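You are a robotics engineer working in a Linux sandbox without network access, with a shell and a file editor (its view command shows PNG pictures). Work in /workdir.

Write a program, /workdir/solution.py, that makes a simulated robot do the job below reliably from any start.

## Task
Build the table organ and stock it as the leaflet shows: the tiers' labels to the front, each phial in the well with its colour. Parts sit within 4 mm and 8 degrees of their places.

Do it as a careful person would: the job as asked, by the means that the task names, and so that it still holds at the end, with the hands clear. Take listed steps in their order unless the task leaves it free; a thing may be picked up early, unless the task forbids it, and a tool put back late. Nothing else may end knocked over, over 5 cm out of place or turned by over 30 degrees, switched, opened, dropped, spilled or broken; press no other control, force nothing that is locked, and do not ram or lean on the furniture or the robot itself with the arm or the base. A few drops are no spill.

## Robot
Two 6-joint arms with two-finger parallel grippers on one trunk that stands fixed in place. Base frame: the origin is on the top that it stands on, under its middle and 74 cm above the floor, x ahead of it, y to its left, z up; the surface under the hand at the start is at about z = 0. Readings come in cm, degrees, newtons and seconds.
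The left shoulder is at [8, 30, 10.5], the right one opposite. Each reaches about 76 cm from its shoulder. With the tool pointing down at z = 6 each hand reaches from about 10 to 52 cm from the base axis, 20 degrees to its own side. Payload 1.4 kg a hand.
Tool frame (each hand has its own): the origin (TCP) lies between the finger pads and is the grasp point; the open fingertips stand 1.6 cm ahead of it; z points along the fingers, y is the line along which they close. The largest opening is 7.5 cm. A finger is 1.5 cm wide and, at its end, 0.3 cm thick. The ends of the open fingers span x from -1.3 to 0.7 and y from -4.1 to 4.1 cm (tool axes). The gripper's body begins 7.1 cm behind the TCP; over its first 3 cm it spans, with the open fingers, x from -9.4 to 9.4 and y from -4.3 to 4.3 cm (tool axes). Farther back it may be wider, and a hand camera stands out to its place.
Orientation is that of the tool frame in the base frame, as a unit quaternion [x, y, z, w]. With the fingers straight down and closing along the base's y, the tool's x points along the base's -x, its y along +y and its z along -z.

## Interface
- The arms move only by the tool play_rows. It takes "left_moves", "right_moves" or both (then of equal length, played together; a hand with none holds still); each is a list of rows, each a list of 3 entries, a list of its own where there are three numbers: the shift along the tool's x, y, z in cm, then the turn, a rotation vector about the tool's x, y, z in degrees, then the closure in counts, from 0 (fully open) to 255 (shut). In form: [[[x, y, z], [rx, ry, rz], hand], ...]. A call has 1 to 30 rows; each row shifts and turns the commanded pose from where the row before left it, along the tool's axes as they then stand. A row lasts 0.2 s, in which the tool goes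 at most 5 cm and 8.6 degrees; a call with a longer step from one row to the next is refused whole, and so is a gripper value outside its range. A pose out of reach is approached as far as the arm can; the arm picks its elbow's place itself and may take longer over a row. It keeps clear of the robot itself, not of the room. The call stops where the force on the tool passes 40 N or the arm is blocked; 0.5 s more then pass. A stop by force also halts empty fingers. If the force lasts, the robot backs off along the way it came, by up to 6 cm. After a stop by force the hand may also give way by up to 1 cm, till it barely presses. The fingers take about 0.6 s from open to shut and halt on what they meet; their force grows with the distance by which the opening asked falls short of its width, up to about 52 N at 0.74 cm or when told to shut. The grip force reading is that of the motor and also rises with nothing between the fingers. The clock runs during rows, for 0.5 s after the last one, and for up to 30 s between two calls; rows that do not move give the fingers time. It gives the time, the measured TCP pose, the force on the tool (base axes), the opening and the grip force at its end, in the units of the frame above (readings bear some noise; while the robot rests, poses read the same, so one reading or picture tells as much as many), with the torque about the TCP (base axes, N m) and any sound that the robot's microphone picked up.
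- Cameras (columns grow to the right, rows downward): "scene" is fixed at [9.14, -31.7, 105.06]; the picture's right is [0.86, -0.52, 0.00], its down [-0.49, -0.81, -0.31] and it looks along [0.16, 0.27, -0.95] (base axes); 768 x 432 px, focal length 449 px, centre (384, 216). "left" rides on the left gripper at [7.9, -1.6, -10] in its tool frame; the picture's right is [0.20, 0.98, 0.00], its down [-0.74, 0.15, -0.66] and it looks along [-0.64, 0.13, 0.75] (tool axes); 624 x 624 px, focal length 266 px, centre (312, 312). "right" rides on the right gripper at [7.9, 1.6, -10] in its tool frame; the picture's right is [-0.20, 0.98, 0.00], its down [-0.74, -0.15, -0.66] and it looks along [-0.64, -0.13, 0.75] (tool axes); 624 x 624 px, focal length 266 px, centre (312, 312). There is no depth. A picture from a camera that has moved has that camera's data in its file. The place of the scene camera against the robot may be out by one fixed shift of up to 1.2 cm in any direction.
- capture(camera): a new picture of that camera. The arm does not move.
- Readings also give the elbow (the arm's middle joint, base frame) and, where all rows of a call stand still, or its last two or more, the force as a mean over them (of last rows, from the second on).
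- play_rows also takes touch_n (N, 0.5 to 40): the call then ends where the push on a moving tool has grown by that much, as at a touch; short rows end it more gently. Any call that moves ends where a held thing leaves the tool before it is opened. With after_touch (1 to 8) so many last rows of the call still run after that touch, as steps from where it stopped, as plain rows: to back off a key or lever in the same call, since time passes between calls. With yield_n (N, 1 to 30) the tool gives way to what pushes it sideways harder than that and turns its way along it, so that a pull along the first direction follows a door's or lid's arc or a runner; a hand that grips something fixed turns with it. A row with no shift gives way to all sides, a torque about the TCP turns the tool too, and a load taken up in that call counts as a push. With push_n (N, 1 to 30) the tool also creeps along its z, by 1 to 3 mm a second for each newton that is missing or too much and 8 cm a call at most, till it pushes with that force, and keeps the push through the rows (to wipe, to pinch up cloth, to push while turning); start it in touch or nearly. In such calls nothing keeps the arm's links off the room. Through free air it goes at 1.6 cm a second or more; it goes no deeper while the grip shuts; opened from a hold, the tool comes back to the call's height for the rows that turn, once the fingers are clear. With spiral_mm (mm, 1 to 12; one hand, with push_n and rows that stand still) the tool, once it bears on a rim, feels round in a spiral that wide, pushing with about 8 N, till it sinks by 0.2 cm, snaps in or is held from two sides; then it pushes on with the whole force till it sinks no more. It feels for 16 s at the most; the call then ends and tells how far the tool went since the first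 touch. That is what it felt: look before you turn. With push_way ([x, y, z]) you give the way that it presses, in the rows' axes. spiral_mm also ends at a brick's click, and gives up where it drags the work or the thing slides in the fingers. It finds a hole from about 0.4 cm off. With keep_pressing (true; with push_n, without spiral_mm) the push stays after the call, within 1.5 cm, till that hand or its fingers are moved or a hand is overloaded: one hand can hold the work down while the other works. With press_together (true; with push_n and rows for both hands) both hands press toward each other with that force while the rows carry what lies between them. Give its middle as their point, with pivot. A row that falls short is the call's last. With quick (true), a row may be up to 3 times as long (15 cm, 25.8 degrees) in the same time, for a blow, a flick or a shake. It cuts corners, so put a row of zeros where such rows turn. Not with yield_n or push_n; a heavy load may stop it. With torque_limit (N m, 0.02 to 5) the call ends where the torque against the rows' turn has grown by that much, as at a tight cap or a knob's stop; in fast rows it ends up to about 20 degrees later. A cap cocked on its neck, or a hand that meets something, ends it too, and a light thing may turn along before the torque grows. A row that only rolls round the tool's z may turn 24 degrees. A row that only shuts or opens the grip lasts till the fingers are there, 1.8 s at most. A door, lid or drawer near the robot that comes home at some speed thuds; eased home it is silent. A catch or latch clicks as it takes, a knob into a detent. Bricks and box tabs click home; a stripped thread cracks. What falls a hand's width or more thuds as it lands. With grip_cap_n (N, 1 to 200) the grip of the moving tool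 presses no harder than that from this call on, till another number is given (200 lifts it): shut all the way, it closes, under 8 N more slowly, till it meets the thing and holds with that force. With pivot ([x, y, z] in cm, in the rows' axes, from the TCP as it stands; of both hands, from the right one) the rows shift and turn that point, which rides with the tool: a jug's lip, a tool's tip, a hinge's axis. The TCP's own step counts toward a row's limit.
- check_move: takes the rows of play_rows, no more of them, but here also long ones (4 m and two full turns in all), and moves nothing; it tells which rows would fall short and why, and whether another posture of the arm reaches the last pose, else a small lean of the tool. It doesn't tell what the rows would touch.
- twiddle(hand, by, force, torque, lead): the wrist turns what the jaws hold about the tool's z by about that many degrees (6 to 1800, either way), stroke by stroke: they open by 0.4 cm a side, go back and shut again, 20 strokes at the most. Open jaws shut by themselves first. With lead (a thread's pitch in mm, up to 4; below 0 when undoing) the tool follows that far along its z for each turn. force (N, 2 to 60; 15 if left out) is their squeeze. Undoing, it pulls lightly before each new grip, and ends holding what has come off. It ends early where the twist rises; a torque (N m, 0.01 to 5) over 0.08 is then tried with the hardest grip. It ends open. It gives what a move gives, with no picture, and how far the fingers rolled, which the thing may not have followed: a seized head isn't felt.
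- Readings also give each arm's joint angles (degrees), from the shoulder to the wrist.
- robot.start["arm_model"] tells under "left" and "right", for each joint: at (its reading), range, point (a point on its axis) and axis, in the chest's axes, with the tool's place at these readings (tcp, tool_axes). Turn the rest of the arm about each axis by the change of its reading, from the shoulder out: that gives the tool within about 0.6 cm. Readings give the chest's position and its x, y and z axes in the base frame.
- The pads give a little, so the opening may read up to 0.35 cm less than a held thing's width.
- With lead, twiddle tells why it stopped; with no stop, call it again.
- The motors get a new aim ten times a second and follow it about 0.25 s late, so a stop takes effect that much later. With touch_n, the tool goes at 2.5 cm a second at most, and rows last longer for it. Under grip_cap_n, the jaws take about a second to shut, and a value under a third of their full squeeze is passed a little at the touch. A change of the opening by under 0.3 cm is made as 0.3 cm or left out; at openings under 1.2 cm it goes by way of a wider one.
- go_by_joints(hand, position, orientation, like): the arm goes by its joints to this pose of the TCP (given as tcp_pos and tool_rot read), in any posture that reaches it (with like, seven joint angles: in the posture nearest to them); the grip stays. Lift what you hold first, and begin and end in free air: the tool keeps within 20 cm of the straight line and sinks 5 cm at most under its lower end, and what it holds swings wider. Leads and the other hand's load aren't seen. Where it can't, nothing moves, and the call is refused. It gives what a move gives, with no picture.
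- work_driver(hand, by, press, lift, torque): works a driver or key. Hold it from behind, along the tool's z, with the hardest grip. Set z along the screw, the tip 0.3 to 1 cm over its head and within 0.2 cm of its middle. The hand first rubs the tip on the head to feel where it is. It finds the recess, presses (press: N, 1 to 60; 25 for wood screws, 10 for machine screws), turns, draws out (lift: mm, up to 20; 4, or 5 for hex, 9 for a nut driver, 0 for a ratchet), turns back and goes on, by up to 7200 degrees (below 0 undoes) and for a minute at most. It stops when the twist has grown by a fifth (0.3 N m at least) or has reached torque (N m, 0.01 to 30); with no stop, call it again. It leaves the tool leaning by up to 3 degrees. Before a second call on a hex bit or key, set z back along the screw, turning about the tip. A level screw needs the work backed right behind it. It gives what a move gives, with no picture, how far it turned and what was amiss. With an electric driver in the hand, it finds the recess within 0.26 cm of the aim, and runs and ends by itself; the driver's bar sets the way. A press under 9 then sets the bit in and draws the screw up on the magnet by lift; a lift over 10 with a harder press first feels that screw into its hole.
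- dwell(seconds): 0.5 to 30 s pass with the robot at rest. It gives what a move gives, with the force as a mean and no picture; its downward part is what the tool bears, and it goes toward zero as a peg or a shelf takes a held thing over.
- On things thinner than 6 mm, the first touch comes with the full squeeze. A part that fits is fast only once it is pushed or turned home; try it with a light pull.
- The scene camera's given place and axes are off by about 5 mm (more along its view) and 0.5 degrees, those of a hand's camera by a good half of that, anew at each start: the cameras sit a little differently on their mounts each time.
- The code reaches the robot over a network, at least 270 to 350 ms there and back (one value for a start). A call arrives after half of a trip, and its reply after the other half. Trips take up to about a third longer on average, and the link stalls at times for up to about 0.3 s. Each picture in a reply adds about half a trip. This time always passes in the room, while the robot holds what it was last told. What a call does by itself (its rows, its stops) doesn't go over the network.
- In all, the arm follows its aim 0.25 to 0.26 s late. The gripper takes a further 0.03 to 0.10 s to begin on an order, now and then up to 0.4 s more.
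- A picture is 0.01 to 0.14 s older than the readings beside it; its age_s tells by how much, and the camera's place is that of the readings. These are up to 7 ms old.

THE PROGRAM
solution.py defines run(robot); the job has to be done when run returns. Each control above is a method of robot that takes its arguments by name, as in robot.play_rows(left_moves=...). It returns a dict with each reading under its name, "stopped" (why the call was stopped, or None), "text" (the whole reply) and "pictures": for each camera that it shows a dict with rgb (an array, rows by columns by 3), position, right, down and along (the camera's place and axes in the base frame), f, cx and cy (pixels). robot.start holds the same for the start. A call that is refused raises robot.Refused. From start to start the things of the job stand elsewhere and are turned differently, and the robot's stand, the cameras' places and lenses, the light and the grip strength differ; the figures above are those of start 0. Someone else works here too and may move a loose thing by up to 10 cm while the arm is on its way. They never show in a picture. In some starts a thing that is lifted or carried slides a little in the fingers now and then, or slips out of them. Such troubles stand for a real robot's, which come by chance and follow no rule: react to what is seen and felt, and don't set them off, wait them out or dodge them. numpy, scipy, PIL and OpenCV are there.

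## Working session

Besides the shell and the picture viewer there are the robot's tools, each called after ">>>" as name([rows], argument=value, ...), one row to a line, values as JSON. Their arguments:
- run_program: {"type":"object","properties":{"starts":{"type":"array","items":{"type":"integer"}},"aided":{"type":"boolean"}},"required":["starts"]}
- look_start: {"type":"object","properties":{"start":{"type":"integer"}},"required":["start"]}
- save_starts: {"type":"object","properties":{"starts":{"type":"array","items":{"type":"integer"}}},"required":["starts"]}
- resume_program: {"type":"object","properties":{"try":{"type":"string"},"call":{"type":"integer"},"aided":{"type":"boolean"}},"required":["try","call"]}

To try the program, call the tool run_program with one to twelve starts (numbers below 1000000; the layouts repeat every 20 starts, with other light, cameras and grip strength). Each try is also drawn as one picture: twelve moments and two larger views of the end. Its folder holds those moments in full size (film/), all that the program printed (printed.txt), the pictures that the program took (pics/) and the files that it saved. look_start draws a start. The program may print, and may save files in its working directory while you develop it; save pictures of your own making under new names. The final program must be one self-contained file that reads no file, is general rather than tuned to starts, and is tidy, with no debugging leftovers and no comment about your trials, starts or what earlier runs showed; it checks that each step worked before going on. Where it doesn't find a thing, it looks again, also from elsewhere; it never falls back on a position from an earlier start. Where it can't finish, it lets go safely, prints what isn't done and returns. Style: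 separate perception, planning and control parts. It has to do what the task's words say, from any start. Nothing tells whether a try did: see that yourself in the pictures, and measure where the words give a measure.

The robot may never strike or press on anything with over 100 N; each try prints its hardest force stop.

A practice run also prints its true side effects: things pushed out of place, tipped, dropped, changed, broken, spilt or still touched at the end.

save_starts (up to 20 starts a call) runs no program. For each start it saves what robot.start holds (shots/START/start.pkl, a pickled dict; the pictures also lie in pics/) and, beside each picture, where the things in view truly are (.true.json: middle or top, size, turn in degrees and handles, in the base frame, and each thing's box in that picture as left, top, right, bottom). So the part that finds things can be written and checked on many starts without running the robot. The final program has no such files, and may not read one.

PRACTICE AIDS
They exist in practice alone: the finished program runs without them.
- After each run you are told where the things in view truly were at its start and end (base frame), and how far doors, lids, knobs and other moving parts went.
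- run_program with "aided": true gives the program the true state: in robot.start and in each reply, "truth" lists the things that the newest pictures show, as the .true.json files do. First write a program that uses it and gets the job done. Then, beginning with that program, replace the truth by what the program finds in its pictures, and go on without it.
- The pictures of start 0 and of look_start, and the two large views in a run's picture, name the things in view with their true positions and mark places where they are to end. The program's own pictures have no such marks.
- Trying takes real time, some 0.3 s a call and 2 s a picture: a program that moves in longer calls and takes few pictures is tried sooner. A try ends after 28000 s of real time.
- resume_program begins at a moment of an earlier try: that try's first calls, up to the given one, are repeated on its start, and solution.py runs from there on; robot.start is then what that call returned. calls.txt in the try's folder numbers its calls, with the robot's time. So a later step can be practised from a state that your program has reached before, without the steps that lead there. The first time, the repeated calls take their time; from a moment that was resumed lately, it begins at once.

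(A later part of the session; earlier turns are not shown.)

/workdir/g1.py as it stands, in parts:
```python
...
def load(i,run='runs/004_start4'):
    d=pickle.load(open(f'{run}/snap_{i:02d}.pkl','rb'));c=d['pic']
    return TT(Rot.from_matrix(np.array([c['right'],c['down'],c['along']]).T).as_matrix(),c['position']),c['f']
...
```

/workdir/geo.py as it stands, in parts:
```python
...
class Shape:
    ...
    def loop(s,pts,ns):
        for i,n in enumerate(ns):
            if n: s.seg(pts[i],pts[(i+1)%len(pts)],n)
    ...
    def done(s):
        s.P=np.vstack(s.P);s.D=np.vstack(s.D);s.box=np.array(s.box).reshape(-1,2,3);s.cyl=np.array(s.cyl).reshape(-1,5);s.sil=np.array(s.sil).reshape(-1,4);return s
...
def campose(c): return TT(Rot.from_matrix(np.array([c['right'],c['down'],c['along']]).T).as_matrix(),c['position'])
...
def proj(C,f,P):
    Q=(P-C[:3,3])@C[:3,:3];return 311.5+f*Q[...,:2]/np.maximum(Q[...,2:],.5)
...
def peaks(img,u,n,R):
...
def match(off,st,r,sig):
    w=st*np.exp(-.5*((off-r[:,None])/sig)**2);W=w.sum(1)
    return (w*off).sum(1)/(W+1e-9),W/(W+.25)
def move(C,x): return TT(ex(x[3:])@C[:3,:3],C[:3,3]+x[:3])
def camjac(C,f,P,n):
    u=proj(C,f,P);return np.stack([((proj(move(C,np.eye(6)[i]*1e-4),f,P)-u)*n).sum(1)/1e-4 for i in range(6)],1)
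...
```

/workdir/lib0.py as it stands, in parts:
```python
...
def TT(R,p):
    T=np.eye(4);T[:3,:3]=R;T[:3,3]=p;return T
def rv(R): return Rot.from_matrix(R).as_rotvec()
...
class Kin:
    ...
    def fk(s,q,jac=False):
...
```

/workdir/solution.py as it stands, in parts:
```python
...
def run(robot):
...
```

```bash
cd /workdir; cat > g3.py <<'E'
from geo import *
np.set_printoptions(suppress=True,linewidth=200)
Xn={}
for h,s in(('left',-1),('right',1)):
    a=np.array([-0.6426,-s*0.1330,0.7546]);r=np.array([-s*0.2027,0.9792,0]);a/=np.linalg.norm(a);r-=a*(a@r);r/=np.linalg.norm(r)
    Xn[h]=TT(np.array([r,np.cross(a,r),a]).T,[7.85,s*1.62,-9.96])
V=[];ids={}
for s in range(20):
    d=pickle.load(open(f'shots/{s}/start.pkl','rb'))
    for h in('left','right'): V.append((ids.setdefault((s,h),len(ids)),h,d[h+'_gripper_width'],d['pictures'][h]['rgb']))
for s in(0,9,12):
    for i in list(range(18,26))+[0,1,3,13,14]:
        d=pickle.load(open(f'runs/005_start{s}/snap_{i:02d}.pkl','rb'));V.append((ids[s,d['h']],d['h'],d['r'][d['h']+'_gripper_width'],d['pic']['rgb']))
V=[(i,h,w,cv2.GaussianBlur(im.astype(np.float32),(0,0),.6)) for i,h,w,im in V]
g0=np.array([.7,1.3,.15,.75,2.3,2.3,-.9,-4.8,-.55,-1.7,-2.9,-4.2,.75]);g=g0.copy();M=np.zeros((len(ids),6))
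def model(g,h,w):
    x,zt,t0,t1,t2,t3,z1,z2,f0,f1,f2,f3,x2=g;s=Shape()
    for k in(-1,1):
        if k==(-1 if h=='left' else 1) and w<4: continue
        P=lambda x,t,z:(x,k*(w/2+t),z)
        s.loop([P(x,t0,zt),P(x,t1,z1),P(x2,t2,z2),P(x2,t3,-6.3)],[10,16,6])
        if w>4: s.loop([P(x,0,zt),P(f0,0,zt),P(f1,0,-.5),P(f2,0,-2.1),P(f3,0,-3.7)],[5,8,8,6])
    s.done();return s.P,s.D
for sig in(5,4,3,3,2,2,1.5,1,1,1,.7,.7):
    n_=len(g)+M.size;H=np.diag(np.r_[np.full(len(g),30.),np.tile([16,16,16,1/.0044**2,1/.0044**2,1/.0044**2],len(ids))]);b=-H@np.r_[g-g0,M.ravel()];W=[]
    for i,h,w,img in V:
        C=move(Xn[h],M[i]);P,D=model(g,h,w);u=proj(C,266.4,P);t=proj(C,266.4,P+.01*D)-u;t/=np.linalg.norm(t,axis=1)[:,None];n=t[:,::-1]*[1,-1]
        off,st=peaks(img,u,n,int(2.5*sig+2));m,wt=match(off,st,np.zeros(len(u)),sig);Jf=np.zeros((len(u),n_))
        Jf[:,len(g)+6*i:len(g)+6*i+6]=camjac(C,266.4,P,n)
        for k in range(len(g)): Jf[:,k]=((proj(C,266.4,model(g+np.eye(len(g))[k]*1e-3,h,w)[0])-u)*n).sum(1)/1e-3
        H+=Jf.T@(Jf*wt[:,None]);b+=Jf.T@(wt*m);W.append((wt.mean(),np.sqrt((wt*m*m).sum()/wt.sum())))
    x=np.linalg.solve(H,b);g+=x[:len(g)];M+=x[len(g):].reshape(-1,6)
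print(np.mean(W,0),np.min(W,0),g.round(2));print(M.mean(0).round(3),M.std(0).round(3))
for s in(0,4,9,12):
    for h in('right','left'): print(s,h,(M[ids[s,h],:3]@Xn[h][:3,:3]).round(2))
ims=[]
for i,h,w,img in V[40:48]:
    im=cv2.resize(img.astype(np.uint8)[:,:,::-1],None,fx=2,fy=2)
    for p in proj(move(Xn[h],M[i]),266.4,model(g,h,w)[0]): cv2.circle(im,tuple(np.round(((p+.5)*2-.5)*8).astype(int)),12,(0,255,255),-1,cv2.LINE_AA,3)
    ims.append(im[::-1,::-1][300:760,200:1100])
a=pickle.load(open('runs/005_start12/snap_06.pkl','rb'))['pic']['rgb'][::-1,::-1,::-1][300:530,80:530];b=pickle.load(open('shots/8/start.pkl','rb'))['pictures']['left']['rgb'][::-1,::-1,::-1][170:400,170:620]
cv2.imwrite('v/a.png',np.vstack([np.hstack([ims[3],ims[4]]),np.hstack([cv2.resize(a,None,fx=2,fy=2),cv2.resize(b,None,fx=2,fy=2)])]))
E
python3 g3.py
cat > ke2.py <<'E'
from geo import *
np.set_printoptions(suppress=True,linewidth=200)
# linear model comparison of the arm's error
data=[]
for run in['runs/004_start4','runs/005_start0','runs/005_start9','runs/005_start12']:
    st=pickle.load(open(f"shots/{int(run.split('start')[-1])%20}/start.pkl",'rb'));cams=pickle.load(open(f'{run}/cams.pkl','rb'))
    for h in('right','left'):
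        k=Kin(st,h);D=[];mir=np.diag([1,-1,1,-1,1,-1]) if h=='left' else np.eye(6)
        for i,C in cams.items():
            d=pickle.load(open(f'{run}/snap_{i:02d}.pkl','rb'))
            if d['h']!=h: continue
            q=np.array(d['r'][h+'_joint angles'])[J];T,Jm=k.fk(q,True);C0=campose(d['pic']);c=C0[:3,3]
            sk=lambda v:np.cross(np.eye(3),v)
            Jc=Jm.copy();Jc[:3]+=np.cross(Jm[3:].T,c-T[:3,3]).T
            e=np.r_[C[:3,3]-c,rv(C[:3,:3]@C0[:3,:3].T)]
            Bm=np.zeros((6,6));Bm[:3,:3]=T[:3,:3];Bm[3:,3:]=T[:3,:3]*.01745
            Bb=np.eye(6);Bb[:3,3:]=-sk(c-k.pt[0]*[1,1,0]);Bb[:,3:]*=.01745
            com=T[:3,3]+T[:3,:3]@[-4,0,-11];Jg=Jm[:3]+np.cross(Jm[3:].T,com-T[:3,3]).T;tau=-Jg[2]/30
            rad=np.array([com[0]-6,com[1]-k.pt[0][1],0]);ax=np.cross([0,0,1],rad)/30
            a2,a3=np.radians(q[1]),np.radians(q[1]+q[2]-13.76);ra=rad/np.linalg.norm(rad)
            F=dict(dq=Jc*.01745,mount=Bm@mir,base=Bb@mir,grav=(Jc*tau*.01745)[:,1:],arm=np.c_[Jc[:,1]*np.sin(a2),Jc[:,2]*np.sin(a3)]*.01745,bend=(Bb[:,3:]@ax)[:,None],
                   sgn=(Jc*np.tanh(tau*20)*.01745)[:,3:],gain=Jc*.01745*(q-[20,10,85,70,90,0])/50,link=np.r_[np.c_[ra*np.sin(a2)+[0,0,np.cos(a2)],ra*np.sin(a3)+[0,0,np.cos(a3)]],np.zeros((3,2))])
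            D.append((e,F))
        data.append(D)
sg=np.r_[[.03]*3,[.0015]*3]
def fit(own,shared,pr,verbose=False):
    ns=sum(data[0][0][1][k].shape[1] for k in shared);no=sum(data[0][0][1][k].shape[1] for k in own);n=ns+no*len(data);A=[];y=[]
    for a,D in enumerate(data):
        for e,F in D:
            r=np.zeros((6,n));r[:,:ns]=np.hstack([F[k] for k in shared]);r[:,ns+a*no:ns+(a+1)*no]=np.hstack([F[k] for k in own]);A.append(r/sg[:,None]);y.append(e/sg)
    A=np.array(A);y=np.array(y);L=np.diag(np.r_[np.full(ns,.1),np.tile(np.concatenate([1/np.array(pr[k])**2*np.ones(data[0][0][1][k].shape[1]) for k in own]),len(data))])
    H=np.einsum('nij,nik->jk',A,A)+L;Hi=np.linalg.inv(H);x=Hi@np.einsum('nij,ni->j',A,y);r=y-A@x
    loo=np.array([np.linalg.solve(np.eye(6)-a@Hi@a.T,b) for a,b in zip(A,r)])*sg*[1,1,1,57.3,57.3,57.3]
    print(own,shared,'loo',loo.std(0).round(3))
    if verbose: print(x[:ns].round(2));print(x[ns:].reshape(len(data),-1).round(2))
pr=dict(dq=1.5,mount=[.25]*3+[.3]*3,base=[.3]*3+[.5]*3,grav=.3,gain=.3,link=.1,sgn=.2,bend=.2)
o=['dq','mount','base']
fit(o,['base'],pr)
for k in['grav','arm','bend','sgn','gain','link']: fit(o,['base',k],pr)
for k in['grav','gain','link','sgn']: fit(o+[k],['base',k],pr)
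fit(o,['dq','base','grav'],pr,True)
E
python3 ke2.py
```

```text
[0.67400875 0.5284137 ] [0.53694536 0.39511868] [ 0.81  1.55  0.1   0.65  2.5   2.51 -1.36 -5.14 -0.53 -2.19 -3.22 -4.34  0.51]
[ 0.05   0.018 -0.034 -0.001  0.     0.   ] [0.273 0.159 0.3   0.003 0.002 0.002]
0 right [ 0.11 -0.21  0.48]
0 left [ 0.06 -0.19  0.17]
4 right [ 0.12  0.07 -0.7 ]
4 left [-0.27 -0.13 -0.03]
9 right [-0.32 -0.04 -0.31]
9 left [ 0.01 -0.22 -0.08]
12 right [ 0.11  0.21 -0.15]
12 left [0.05 0.08 0.  ]
['dq', 'mount', 'base'] ['base'] loo [0.055 0.045 0.042 0.102 0.107 0.131]
['dq', 'mount', 'base'] ['base', 'grav'] loo [0.047 0.044 0.031 0.066 0.064 0.12 ]
['dq', 'mount', 'base'] ['base', 'arm'] loo [0.047 0.044 0.036 0.092 0.108 0.129]
['dq', 'mount', 'base'] ['base', 'bend'] loo [0.045 0.044 0.038 0.084 0.099 0.128]
['dq', 'mount', 'base'] ['base', 'sgn'] loo [0.05  0.043 0.034 0.086 0.098 0.123]
['dq', 'mount', 'base'] ['base', 'gain'] loo [0.048 0.045 0.036 0.08  0.102 0.123]
['dq', 'mount', 'base'] ['base', 'link'] loo [0.048 0.043 0.041 0.103 0.106 0.131]
['dq', 'mount', 'base', 'grav'] ['base', 'grav'] loo [0.047 0.046 0.032 0.065 0.069 0.12 ]
['dq', 'mount', 'base', 'gain'] ['base', 'gain'] loo [0.049 0.047 0.034 0.089 0.113 0.139]
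['dq', 'mount', 'base', 'link'] ['base', 'link'] loo [0.051 0.044 0.043 0.105 0.107 0.131]
['dq', 'mount', 'base', 'sgn'] ['base', 'sgn'] loo [0.051 0.044 0.038 0.095 0.102 0.125]
['dq', 'mount', 'base'] ['dq', 'base', 'grav'] loo [0.047 0.044 0.031 0.066 0.065 0.121]
[-0.16  0.24  0.36 -0.27 -1.29 -0.12  0.11 -0.16 -0.1  -0.06 -0.89 -0.16  0.33 -0.16  1.14  4.39  0.1 ]
[[-0.06  0.22  0.22 -0.53 -0.74  2.45  0.33  0.27 -0.6  -0.2  -0.18  0.01 -0.09 -0.45  0.13 -0.07 -0.34 -0.01]
 [ 0.04 -0.33  0.15  1.07 -0.04 -1.07  0.08  0.25 -0.09  0.06 -0.04 -0.12  0.42  0.12 -0.08  0.14  0.32  0.  ]
 [-0.01 -0.28  0.36  0.15 -0.28  1.6  -0.18  0.06  0.23 -0.17  0.08  0.04  0.17 -0.21  0.09  0.04  0.3  -0.  ]
 [-0.23 -0.28  0.02  0.61 -0.57 -2.98 -0.1  -0.05  0.08  0.03 -0.1  -0.11  0.17  0.22 -0.23 -0.15  0.14 -0.03]
 [ 0.05  0.02 -0.27  0.14  0.77 -1.82  0.27 -0.23 -0.22  0.1   0.2  -0.    0.03  0.23  0.03 -0.01 -0.03  0.01]
 [-0.16  0.3   0.02 -0.51 -0.13  0.72  0.13  0.09 -0.15 -0.18 -0.21  0.01 -0.15  0.13 -0.07  0.06 -0.2  -0.02]
 [ 0.12  0.33 -0.08 -0.94  0.03  3.21 -0.11  0.15 -0.29  0.3  -0.41  0.08 -0.42 -0.23  0.18 -0.07 -0.19  0.01]
 [ 0.2   0.09 -0.34 -0.05  0.66 -2.13 -0.08 -0.03 -0.08  0.05 -0.11 -0.08 -0.12  0.17 -0.05  0.06 -0.02  0.02]]
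```

View /workdir/v/a.png

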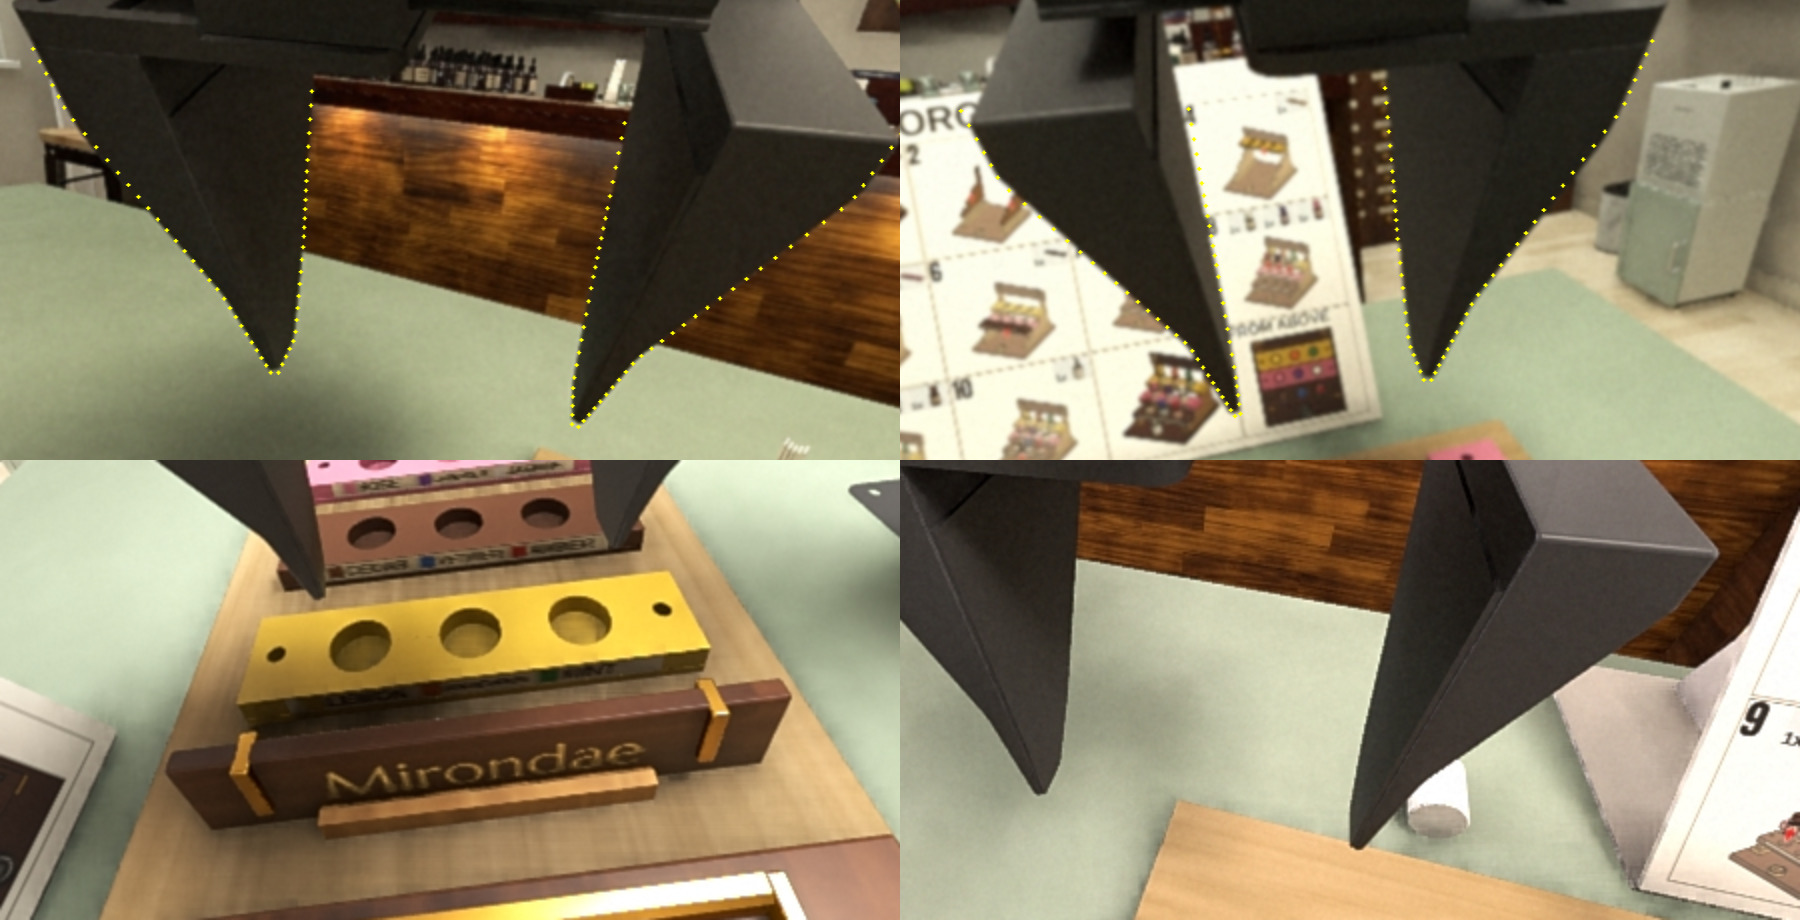

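```bash
cd /workdir; ls; cat lib0.py; cat geo.py
```

```text
G.json
ba.py
g1.py
g2.py
g3.py
geo.py
ke.py
ke2.py
lib0.py
pics
rl.py
runs
shots
solution.py
start0
sv.py
t1.py
tab.py
v
vw.py
import numpy as np, pickle, cv2
from scipy.spatial.transform import Rotation as Rot
R0=np.array([[-1.,0,0],[0,1,0],[0,0,-1]])
def Rz(a): return Rot.from_euler('z',a,degrees=True).as_matrix()
def Ry(a): return Rot.from_euler('y',a,degrees=True).as_matrix()
def Rx(a): return Rot.from_euler('x',a,degrees=True).as_matrix()
def TT(R,p):
    T=np.eye(4);T[:3,:3]=R;T[:3,3]=p;return T
def rv(R): return Rot.from_matrix(R).as_rotvec()
def ex(v): return Rot.from_rotvec(v).as_matrix()
J=[0,1,3,4,5,6]
class Kin:
    def __init__(s,start,h):
        m=start['arm_model'][h]; c=np.array(start['chest position'])
        s.at=np.array(m['at'])[J]; s.rng=np.array(m['range'])[J]
        s.pt=np.array(m['point'])[J]+c; s.ax=np.array(m['axis'])[J]; s.ax/=np.linalg.norm(s.ax,axis=1)[:,None]
        s.T=TT(Rot.from_matrix(np.array(m['tool_axes']).T).as_matrix(),np.array(m['tcp'])+c)
    def fk(s,q,jac=False):
        R=np.eye(3);p=np.zeros(3);A=[];P=[]
        Rs=ex(s.ax*np.radians(q-s.at)[:,None])
        for i in range(6):
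            A.append(R@s.ax[i]);P.append(R@s.pt[i]+p)
            p=p+R@(s.pt[i]-Rs[i]@s.pt[i]);R=R@Rs[i]
        T=TT(R,p)@s.T
        if not jac: return T
        A=np.array(A);P=np.array(P)
        return T,np.vstack([np.cross(A,T[:3,3]-P).T,A.T])
    def ik(s,T,q=None):
        q=s.at.copy() if q is None else q.copy()
        for it in range(60):
            F,Jm=s.fk(q,True)
            e=np.r_[T[:3,3]-F[:3,3],20*rv(T[:3,:3]@F[:3,:3].T)]
            if np.abs(e).max()<1e-3: break
            Jm[3:]*=20
            d=np.degrees(np.linalg.solve(Jm.T@Jm+0.5*np.eye(6),Jm.T@e))
            q+=d*min(1,20/np.abs(d).max())
        m=np.minimum(q-s.rng[:,0],s.rng[:,1]-q).min()
        return q,(m if np.abs(e).max()<1e-2 else -99)
def pose(r,h): return TT(Rot.from_quat(r[h+'_tool_rot']).as_matrix(),r[h+'_tcp_pos'])
def show(r,h):
    print(h,r['t'],r[h+'_tcp_pos'],r[h+'_tool_rot'],r[h+'_ft_force'],r[h+'_joint angles'],r[h+'_gripper_width'],r['stopped'])
N=[0];LOG=[];TAG=[0]
def snap(a):
    r=a.robot.capture(camera=a.h)
    pickle.dump(dict(h=a.h,pic=r['pictures'][a.h],r={k:v for k,v in a.r.items() if k not in('pictures','truth')},truth=r.get('truth'),cmd=a.cmd),open(f'snap_{N[0]:02d}.pkl','wb')); N[0]+=1
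    return r
class Arm:
    def __init__(s,robot,h):
        s.robot=robot;s.h=h;s.k=Kin(robot.start,h);s.r=robot.start;s.cmd=pose(s.r,h);s.g=0
    def q(s): return np.array(s.r[s.h+'_joint angles'])[J]
    def play(s,Ts,**kw):
        rows=[]
        for T in Ts:
            D=np.linalg.inv(s.cmd)@T;rows.append([D[:3,3].tolist(),np.degrees(rv(D[:3,:3])).tolist(),s.g]);s.cmd=T
        for i in range(0,len(rows),30):
            s.r=s.robot.play_rows(**{s.h+'_moves':rows[i:i+30]},**kw)
            if s.r['stopped'] or 'reach' in s.r['text']: print('!!',s.r['stopped'],[l for l in s.r['text'].split('\n') if 'reach' in l])
        LOG.append((s.h,s.cmd.copy(),{k:v for k,v in s.r.items() if k not in("pictures","truth")},TAG[0]))
    def go(s,T):
        q0,_=s.k.ik(s.cmd,s.q());q1,m=s.k.ik(T,q0)
        if m<1: print('unreachable',T[:3,3],q1.round(),m);return False
        n=1
        while 1:
            Ts=[s.cmd]+[s.k.fk(q0+(q1-q0)*i/n) for i in range(1,n+1)]
            if all(np.linalg.norm(a[:3,3]-b[:3,3])<3 and np.linalg.norm(rv(a[:3,:3].T@b[:3,:3]))<.12 for a,b in zip(Ts,Ts[1:])):break
            n+=1
        s.play(Ts[1:]);return True
def tool(p,az,tilt,roll=0):
    return TT(Rz(az)@Ry(-tilt)@R0@Rz(roll),p)
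# development: parametric models + multi-view edge fit
from lib0 import *
import sys,json,os
G0=dict(pl_h=1.6,pl_x0=-11.5,pl_x1=11.3,pl_y=11.,ch_y=8.8,ch_w=1.2,ch_in=0.6,ch_top=0.9,ch_cz=2.3,ch_x0=-7.1,ch_x1=11.1,ch_e=0.55,ch_h=2.8,ring_x=-9.1,ring_ri=1.55,ring_ro=1.85,ring_h=2.2,
 s_x1=-3.55,s_x2=1.5,s_x3=6.35,s_z1=2.4,s_z2=4.9,s_z3=7.5,s_a=7.0,s_b=7.9,s_zs=12.4,s_t=.5,s_l=8.5,s_h=15.,pin1=-6.1,pin2=-1.1,pin3=3.9,pin_r=.3,pin_h=1.2,
 c_l=10.4,c_t=.35,c_h=4.3,c_b0=7.6,c_b1=8.1,c_bz=1.3,c_bt=.7,c_bh=4.4,
 t_l=10.,t_w=2.3,t_h=1.7,t_hx=8.8,t_hr=.42,t_wx=4.8,t_wr=1.5,
 p_r=1.35,p_z0=.1,p_z1=3.6,p_cr=1.0,p_c0=4.5,p_c1=5.9,p_l0=.9,p_l1=3.1,
 o_r=1.4,o_ri=1.15,o_h=3.6,
 b_x0=21.,b_x1=48.,b_y0=-49.2,b_y1=31.8,k1=0.,df=0.,cx=0.,cy=0.)
class Shape:
    def __init__(s): s.P=[];s.D=[];s.box=[];s.cyl=[];s.sil=[]
    def seg(s,a,b,n):
        a,b=np.array(a,float),np.array(b,float);t=(np.arange(n)+.5)/n
        s.P.append(a+t[:,None]*(b-a));s.D.append(np.tile((b-a)/np.linalg.norm(b-a),(n,1)))
    def loop(s,pts,ns):
        for i,n in enumerate(ns):
            if n: s.seg(pts[i],pts[(i+1)%len(pts)],n)
    def rect(s,x0,x1,y0,y1,z,nx,ny): s.loop([(x0,y0,z),(x1,y0,z),(x1,y1,z),(x0,y1,z)],[nx,ny,nx,ny])
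    def block(s,x0,x1,y0,y1,z0,z1,nx,ny,nz,solid=True):
        s.rect(x0,x1,y0,y1,z0,nx,ny);s.rect(x0,x1,y0,y1,z1,nx,ny)
        for x in (x0,x1):
            for y in (y0,y1):
                if nz:s.seg((x,y,z0),(x,y,z1),nz)
        if solid: s.box.append([(x0,y0,z0),(x1,y1,z1)])
    def circ(s,x,y,z,r,n):
        a=np.arange(n)*2*np.pi/n
        s.P.append(np.c_[x+r*np.cos(a),y+r*np.sin(a),np.full(n,z)]);s.D.append(np.c_[-np.sin(a),np.cos(a),0*a])
    def rod(s,x,y,r,z0,z1,n):
        s.cyl.append((x,y,r,z0,z1))
        for t in (np.arange(n)+.5)/n:
            for k in (-1,1): s.sil.append((x,y,z0+t*(z1-z0),k*r))
    def done(s):
        s.P=np.vstack(s.P);s.D=np.vstack(s.D);s.box=np.array(s.box).reshape(-1,2,3);s.cyl=np.array(s.cyl).reshape(-1,5);s.sil=np.array(s.sil).reshape(-1,4);return s
    def samples(s,c):
        if not len(s.sil): return s.P,s.D
        v=c[:2]-s.sil[:,:2];d=np.linalg.norm(v,axis=1)[:,None];v/=d;r=s.sil[:,3:];k=np.clip(np.abs(r)/d,0,1)
        xy=s.sil[:,:2]+np.abs(r)*k*v+r*np.sqrt(1-k*k)*v[:,::-1]*[1,-1]
        return np.vstack([s.P,np.c_[xy,s.sil[:,2]]]),np.vstack([s.D,np.tile([0,0,1.],(len(xy),1))])
    def hides(s,c,P,e=.04):
        d=P-c;hit=np.zeros(len(P),bool);tm=1-.1/np.linalg.norm(d,axis=1)[:,None]
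        with np.errstate(all='ignore'):
            if len(s.box):
                a=(s.box[None,:,0]+e-c)/d[:,None];b=(s.box[None,:,1]-e-c)/d[:,None]
                t0=np.minimum(a,b).max(2);t1=np.maximum(a,b).min(2)
                hit|=((t0<t1)&(t0<tm)&(t1>0)).any(1)
            if len(s.cyl):
                o=c[:2]-s.cyl[:,:2];A=(d[:,:2]**2).sum(1)[:,None];B=d[:,:2]@o.T;Cc=(o**2).sum(1)-(s.cyl[:,2]-e)**2
                q=np.sqrt(B*B-A*Cc);za=(s.cyl[:,3]+e-c[2])/d[:,2:];zb=(s.cyl[:,4]-e-c[2])/d[:,2:]
                t0=np.maximum((-B-q)/A,np.minimum(za,zb));t1=np.minimum((-B+q)/A,np.maximum(za,zb))
                hit|=((t0<t1)&(t0<tm)&(t1>0)).any(1)
        return hit
def shapes(g):
    g=type('g',(),g);S={}
    s=Shape();s.block(g.pl_x0,g.pl_x1,-g.pl_y,g.pl_y,0,g.pl_h,30,30,2)
    for y in (-g.ch_y,g.ch_y):
        s.block(g.ch_x0,g.ch_x1,y-g.ch_w,y+g.ch_w,g.pl_h,g.ch_h,20,5,2,False)
        s.rect(g.ch_x0+g.ch_e,g.ch_x1-g.ch_e,y-g.ch_in,y+g.ch_in,g.ch_cz,20,0)
        s.rect(g.ch_x0+g.ch_e,g.ch_x1-g.ch_e,y-g.ch_in,y+g.ch_in,g.ch_h,0,3)
        for k in(-1,1):
            s.box.append(np.sort([(g.ch_x0,y+k*g.ch_in,g.pl_h),(g.ch_x1,y+k*g.ch_w,g.ch_cz)],0))
            s.box.append(np.sort([(g.ch_x0,y+k*g.ch_top,g.pl_h),(g.ch_x1,y+k*g.ch_w,g.ch_h)],0))
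        for x in(g.ch_x0,g.ch_x1-g.ch_e): s.box.append([(x,y-g.ch_w,g.pl_h),(x+g.ch_e,y+g.ch_w,g.ch_h)])
    s.circ(g.ring_x,0,g.ring_h,g.ring_ri,24);s.circ(g.ring_x,0,g.ring_h,g.ring_ro,24);s.circ(g.ring_x,0,g.pl_h,g.ring_ro,24);s.cyl.append((g.ring_x,0,g.ring_ro,g.pl_h,g.ring_h))
    S['plinth']=s.done()
    s=Shape();pr=[(-g.s_l,0),(-g.s_l,g.s_z1),(g.s_x1,g.s_z1),(g.s_x1,g.s_z2),(g.s_x2,g.s_z2),(g.s_x2,g.s_z3),(g.s_x3,g.s_z3),(g.s_x3,g.s_h),(g.s_a,g.s_h),(g.s_a,g.s_zs),(g.s_b,g.s_zs),(g.s_b,g.s_h),(g.s_l,g.s_h),(g.s_l,0)]
    for y in(-g.s_t,g.s_t): s.loop([(x,y,z) for x,z in pr],[4,8,4,8,4,8,12,2,4,2,4,2,20,20])
    for x,z in pr: s.seg((x,-g.s_t,z),(x,g.s_t,z),2)
    for x0,x1,z in[(-g.s_l,g.s_l,g.s_z1),(g.s_x1,g.s_l,g.s_z2),(g.s_x2,g.s_l,g.s_z3),(g.s_x3,g.s_l,g.s_zs),(g.s_x3,g.s_a,g.s_h),(g.s_b,g.s_l,g.s_h)]: s.box.append([(x0,-g.s_t,0),(x1,g.s_t,z)])
    for x,z in((g.pin1,g.s_z1),(g.pin2,g.s_z2),(g.pin3,g.s_z3)): s.rod(x,0,g.pin_r,z,z+g.pin_h,4);s.circ(x,0,z,g.pin_r,8)
    S['side']=s.done()
    s=Shape();s.block(-g.c_t,g.c_t,-g.c_l,g.c_l,0,g.c_h,2,30,8)
    for k in(-1,1): s.block(-g.c_bt,g.c_bt,*sorted([k*g.c_b0,k*g.c_b1]),g.c_bz,g.c_bh,3,1,6)
    S['crest']=s.done()
    s=Shape();s.block(-g.t_w,g.t_w,-g.t_l,g.t_l,0,g.t_h,8,30,3)
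    for k in(-1,1): s.circ(0,k*g.t_hx,g.t_h,g.t_hr,12)
    for k in(-1,0,1): s.circ(0,k*g.t_wx,g.t_h,g.t_wr,24)
    S['tier']=s.done()
    s=Shape();s.rod(0,0,g.p_r,g.p_z0,g.p_z1,8);s.rod(0,0,g.p_cr,g.p_c0,g.p_c1,4);s.cyl.append((0,0,g.p_cr,g.p_z1-.2,g.p_c0+.2))
    for z,r in((g.p_z0,g.p_r),(g.p_l0,g.p_r),(g.p_c0,g.p_cr),(g.p_c1,g.p_cr)): s.circ(0,0,z,r,20)
    S['phial']=s.done()
    s=Shape();s.rod(0,0,g.o_r,0,g.o_h,8)
    for z,r in((0,g.o_r),(g.o_h,g.o_r),(g.o_h,g.o_ri)): s.circ(0,0,z,r,20)
    S['pot']=s.done()
    s=Shape();s.rect(g.b_x0,g.b_x1,g.b_y0,g.b_y1,1.2,40,100);S['board']=s.done()
    return S
def things(truth):
    o=[('board',np.eye(4))];seen=False
    for t in truth:
        k=[k for k in('plinth','side','crest','tier','phial','pot') if k in t['name']][0]
        if t['tilt']: continue
        o.append((k,TT(Rz(t['yaw']+90),[*t['centre'][:2],t['foot_top_z'][0]])));seen|=k=='plinth'
        if k=='side': sd=min(t['centre'][1],locals().get('sd',99)),t['centre'][0];sd,sx=sd
    if not seen:o.append(('plinth',TT(np.eye(3),[sx-1,sd-14.5,1.2])))
    o[0][1][:2,3]=sx-34.5,sd-5.5
    return o
def campose(c): return TT(Rot.from_matrix(np.array([c['right'],c['down'],c['along']]).T).as_matrix(),c['position'])
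def allsamples(S,th,C):
    P=[];D=[]
    for k,T in th:
        p,d=S[k].samples((C[:3,3]-T[:3,3])@T[:3,:3]);P.append(p@T[:3,:3].T+T[:3,3]);D.append(d@T[:3,:3].T)
    return np.vstack(P),np.vstack(D)
def proj(C,f,P):
    Q=(P-C[:3,3])@C[:3,:3];return 311.5+f*Q[...,:2]/np.maximum(Q[...,2:],.5)
def visible(S,th,C,f,mask):
    P,D=allsamples(S,th,C);u=proj(C,f,P);ok=(u>4).all(1)&(u<619).all(1)
    ok[ok]=mask[u[ok,1].astype(int),u[ok,0].astype(int)]
    for k,T in th:
        ok[ok]=~S[k].hides((C[:3,3]-T[:3,3])@T[:3,:3],(P[ok]-T[:3,3])@T[:3,:3])
    t=proj(C,f,P+.01*D)-u;t/=np.linalg.norm(t,axis=1)[:,None]+1e-9
    return ok,P,u,t[:,::-1]*[1,-1]
def peaks(img,u,n,R):
    o=np.arange(-R-1,R+1.01,.5);t=n[:,::-1]*[1,-1];pr=0
    for k in(-1,0,1):
        q=(u[:,None]+o[None,:,None]*n[:,None]+k*t[:,None]).astype(np.float32)
        pr=pr+cv2.remap(img,q[...,0],q[...,1],cv2.INTER_LINEAR,borderMode=cv2.BORDER_REPLICATE)/3
    g=np.linalg.norm(pr[:,2:]-pr[:,:-2],axis=2);m=np.linalg.norm(pr[:,1:-1],axis=2)
    a,b,c=g[:,:-2],g[:,1:-1],g[:,2:];pk=(b>=a)&(b>c)
    off=o[2:-2]+.25*(a-c)/np.minimum(a-2*b+c,-1e-6)*pk
    st=b/(m[:,1:-1]+40);st=np.where(pk,st**2/(st**2+.06**2),0)
    i=np.argsort(-st,1)[:,:5];return np.take_along_axis(off,i,1),np.take_along_axis(st,i,1)
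def match(off,st,r,sig):
    w=st*np.exp(-.5*((off-r[:,None])/sig)**2);W=w.sum(1)
    return (w*off).sum(1)/(W+1e-9),W/(W+.25)
def move(C,x): return TT(ex(x[3:])@C[:3,:3],C[:3,3]+x[:3])
def camjac(C,f,P,n):
    u=proj(C,f,P);return np.stack([((proj(move(C,np.eye(6)[i]*1e-4),f,P)-u)*n).sum(1)/1e-4 for i in range(6)],1)
def fitcam(img,S,th,C,f,mask,sigs=(5,4,3,2,1.5,1,.7)):
    for sig in sigs:
        ok,P,u,n=visible(S,th,C,f,mask);P,u,n=P[ok],u[ok],n[ok]
        off,st=peaks(img,u,n,int(2.5*sig+2));Jm=camjac(C,f,P,n);x=np.zeros(6)
        for it in range(8):
            m,w=match(off,st,Jm@x,sig);x=np.linalg.solve(Jm.T@(Jm*w[:,None])+np.diag([4,4,4,1e3,1e3,1e3]),Jm.T@(w*m))
        C=move(C,x)
    return C,w.mean()
def search(img,S,th,C,f,mask,R=30):
    I=cv2.GaussianBlur(np.log(img+25),(0,0),1.5);gx=cv2.Sobel(I,-1,1,0)/8;gy=cv2.Sobel(I,-1,0,1)/8
    E=[]
    for a in np.arange(8)*np.pi/8:
        e=np.linalg.norm(gx*np.cos(a)+gy*np.sin(a),axis=2)-np.linalg.norm(gy*np.cos(a)-gx*np.sin(a),axis=2);E.append(np.pad(np.tanh(np.maximum(e,0)/.04)*mask,R+1).astype(np.float32))
    E=np.array(E);ok,P,u,n=visible(S,th,C,f,mask);P,n=P[ok][::2],n[ok][::2];b=np.round(np.arctan2(n[:,1],n[:,0])/np.pi*8).astype(int)%8
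    W=np.lib.stride_tricks.sliding_window_view(E,(2*R+1,2*R+1),(1,2));out=[]
    for roll in(-3,-1.5,0,1.5,3):
        for dz in(-1,0,1):
            C2=C@TT(Rz(roll),[0,0,dz]);v=np.clip(np.round(proj(C2,f,P)).astype(int),0,623)+1
            sc=W[b,v[:,1],v[:,0],::2,::2].mean(0);j,i=np.unravel_index(sc.argmax(),sc.shape);out.append((sc.max(),C2,2*i-R,2*j-R))
    out.sort(key=lambda t:-t[0]);res=[]
    uc=np.median(proj(C,f,P),0)
    for s,C2,dx,dy in out[:4]:
        a=np.r_[(uc-311.5)/f,1];c=np.r_[(uc+[dx,dy]-311.5)/f,1];a/=np.linalg.norm(a);c/=np.linalg.norm(c)
        res.append(fitcam(img,S,th,C2@TT(ex(np.cross(c,a)),[0,0,0]),f,mask))
    return max(res,key=lambda t:t[1])
def draw(img,S,th,C,f,mask,sc=2):
    ok,P,u,n=visible(S,th,C,f,mask);im=cv2.resize(img.astype(np.uint8)[:,:,::-1],None,fx=sc,fy=sc,interpolation=cv2.INTER_CUBIC)
    for p in u[ok]: cv2.circle(im,tuple(np.round(((p+.5)*sc-.5)*8).astype(int)),10,(255,255,0),-1,cv2.LINE_AA,3)
    return im[::-1,::-1].copy()
def gripmask(h):
    ims=np.array([pickle.load(open(f'shots/{s}/start.pkl','rb'))['pictures'][h]['rgb'] for s in range(20)]).astype(float)
    m=np.median(ims,0);dark=(m.max(2)<120)&(m.max(2)-m.min(2)<14);dark[:255]=0
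    dark=cv2.morphologyEx(dark.astype(np.uint8),cv2.MORPH_OPEN,np.ones((3,3)));dark[440:]=1
    return cv2.dilate(dark,np.ones((19,19)))==0
if __name__=='__main__':
    run=sys.argv[1];S=shapes(json.load(open('G.json')) if os.path.exists('G.json') else G0);M={h:gripmask(h) for h in('left','right')};out={};ims=[]
    for i in range(int(sys.argv[2])):
        d=pickle.load(open(f'{run}/snap_{i:02d}.pkl','rb'));img=cv2.GaussianBlur(d['pic']['rgb'].astype(np.float32),(0,0),.6);C0=campose(d['pic'])
        th=things(pickle.load(open(f'{run}/snap_00.pkl','rb'))['truth'])
        C,q=search(img,S,th,C0,d['pic']['f'],M[d['h']]);out[i]=C
        print(i,d['h'],round(q,2),(C[:3,3]-C0[:3,3]).round(2),np.degrees(rv(C[:3,:3]@C0[:3,:3].T)).round(2))
        cv2.imwrite(f'v/fit{i}.png',draw(img,S,th,C,d['pic']['f'],M[d['h']])[400:])
    pickle.dump(out,open(f'{run}/cams.pkl','wb'))
```

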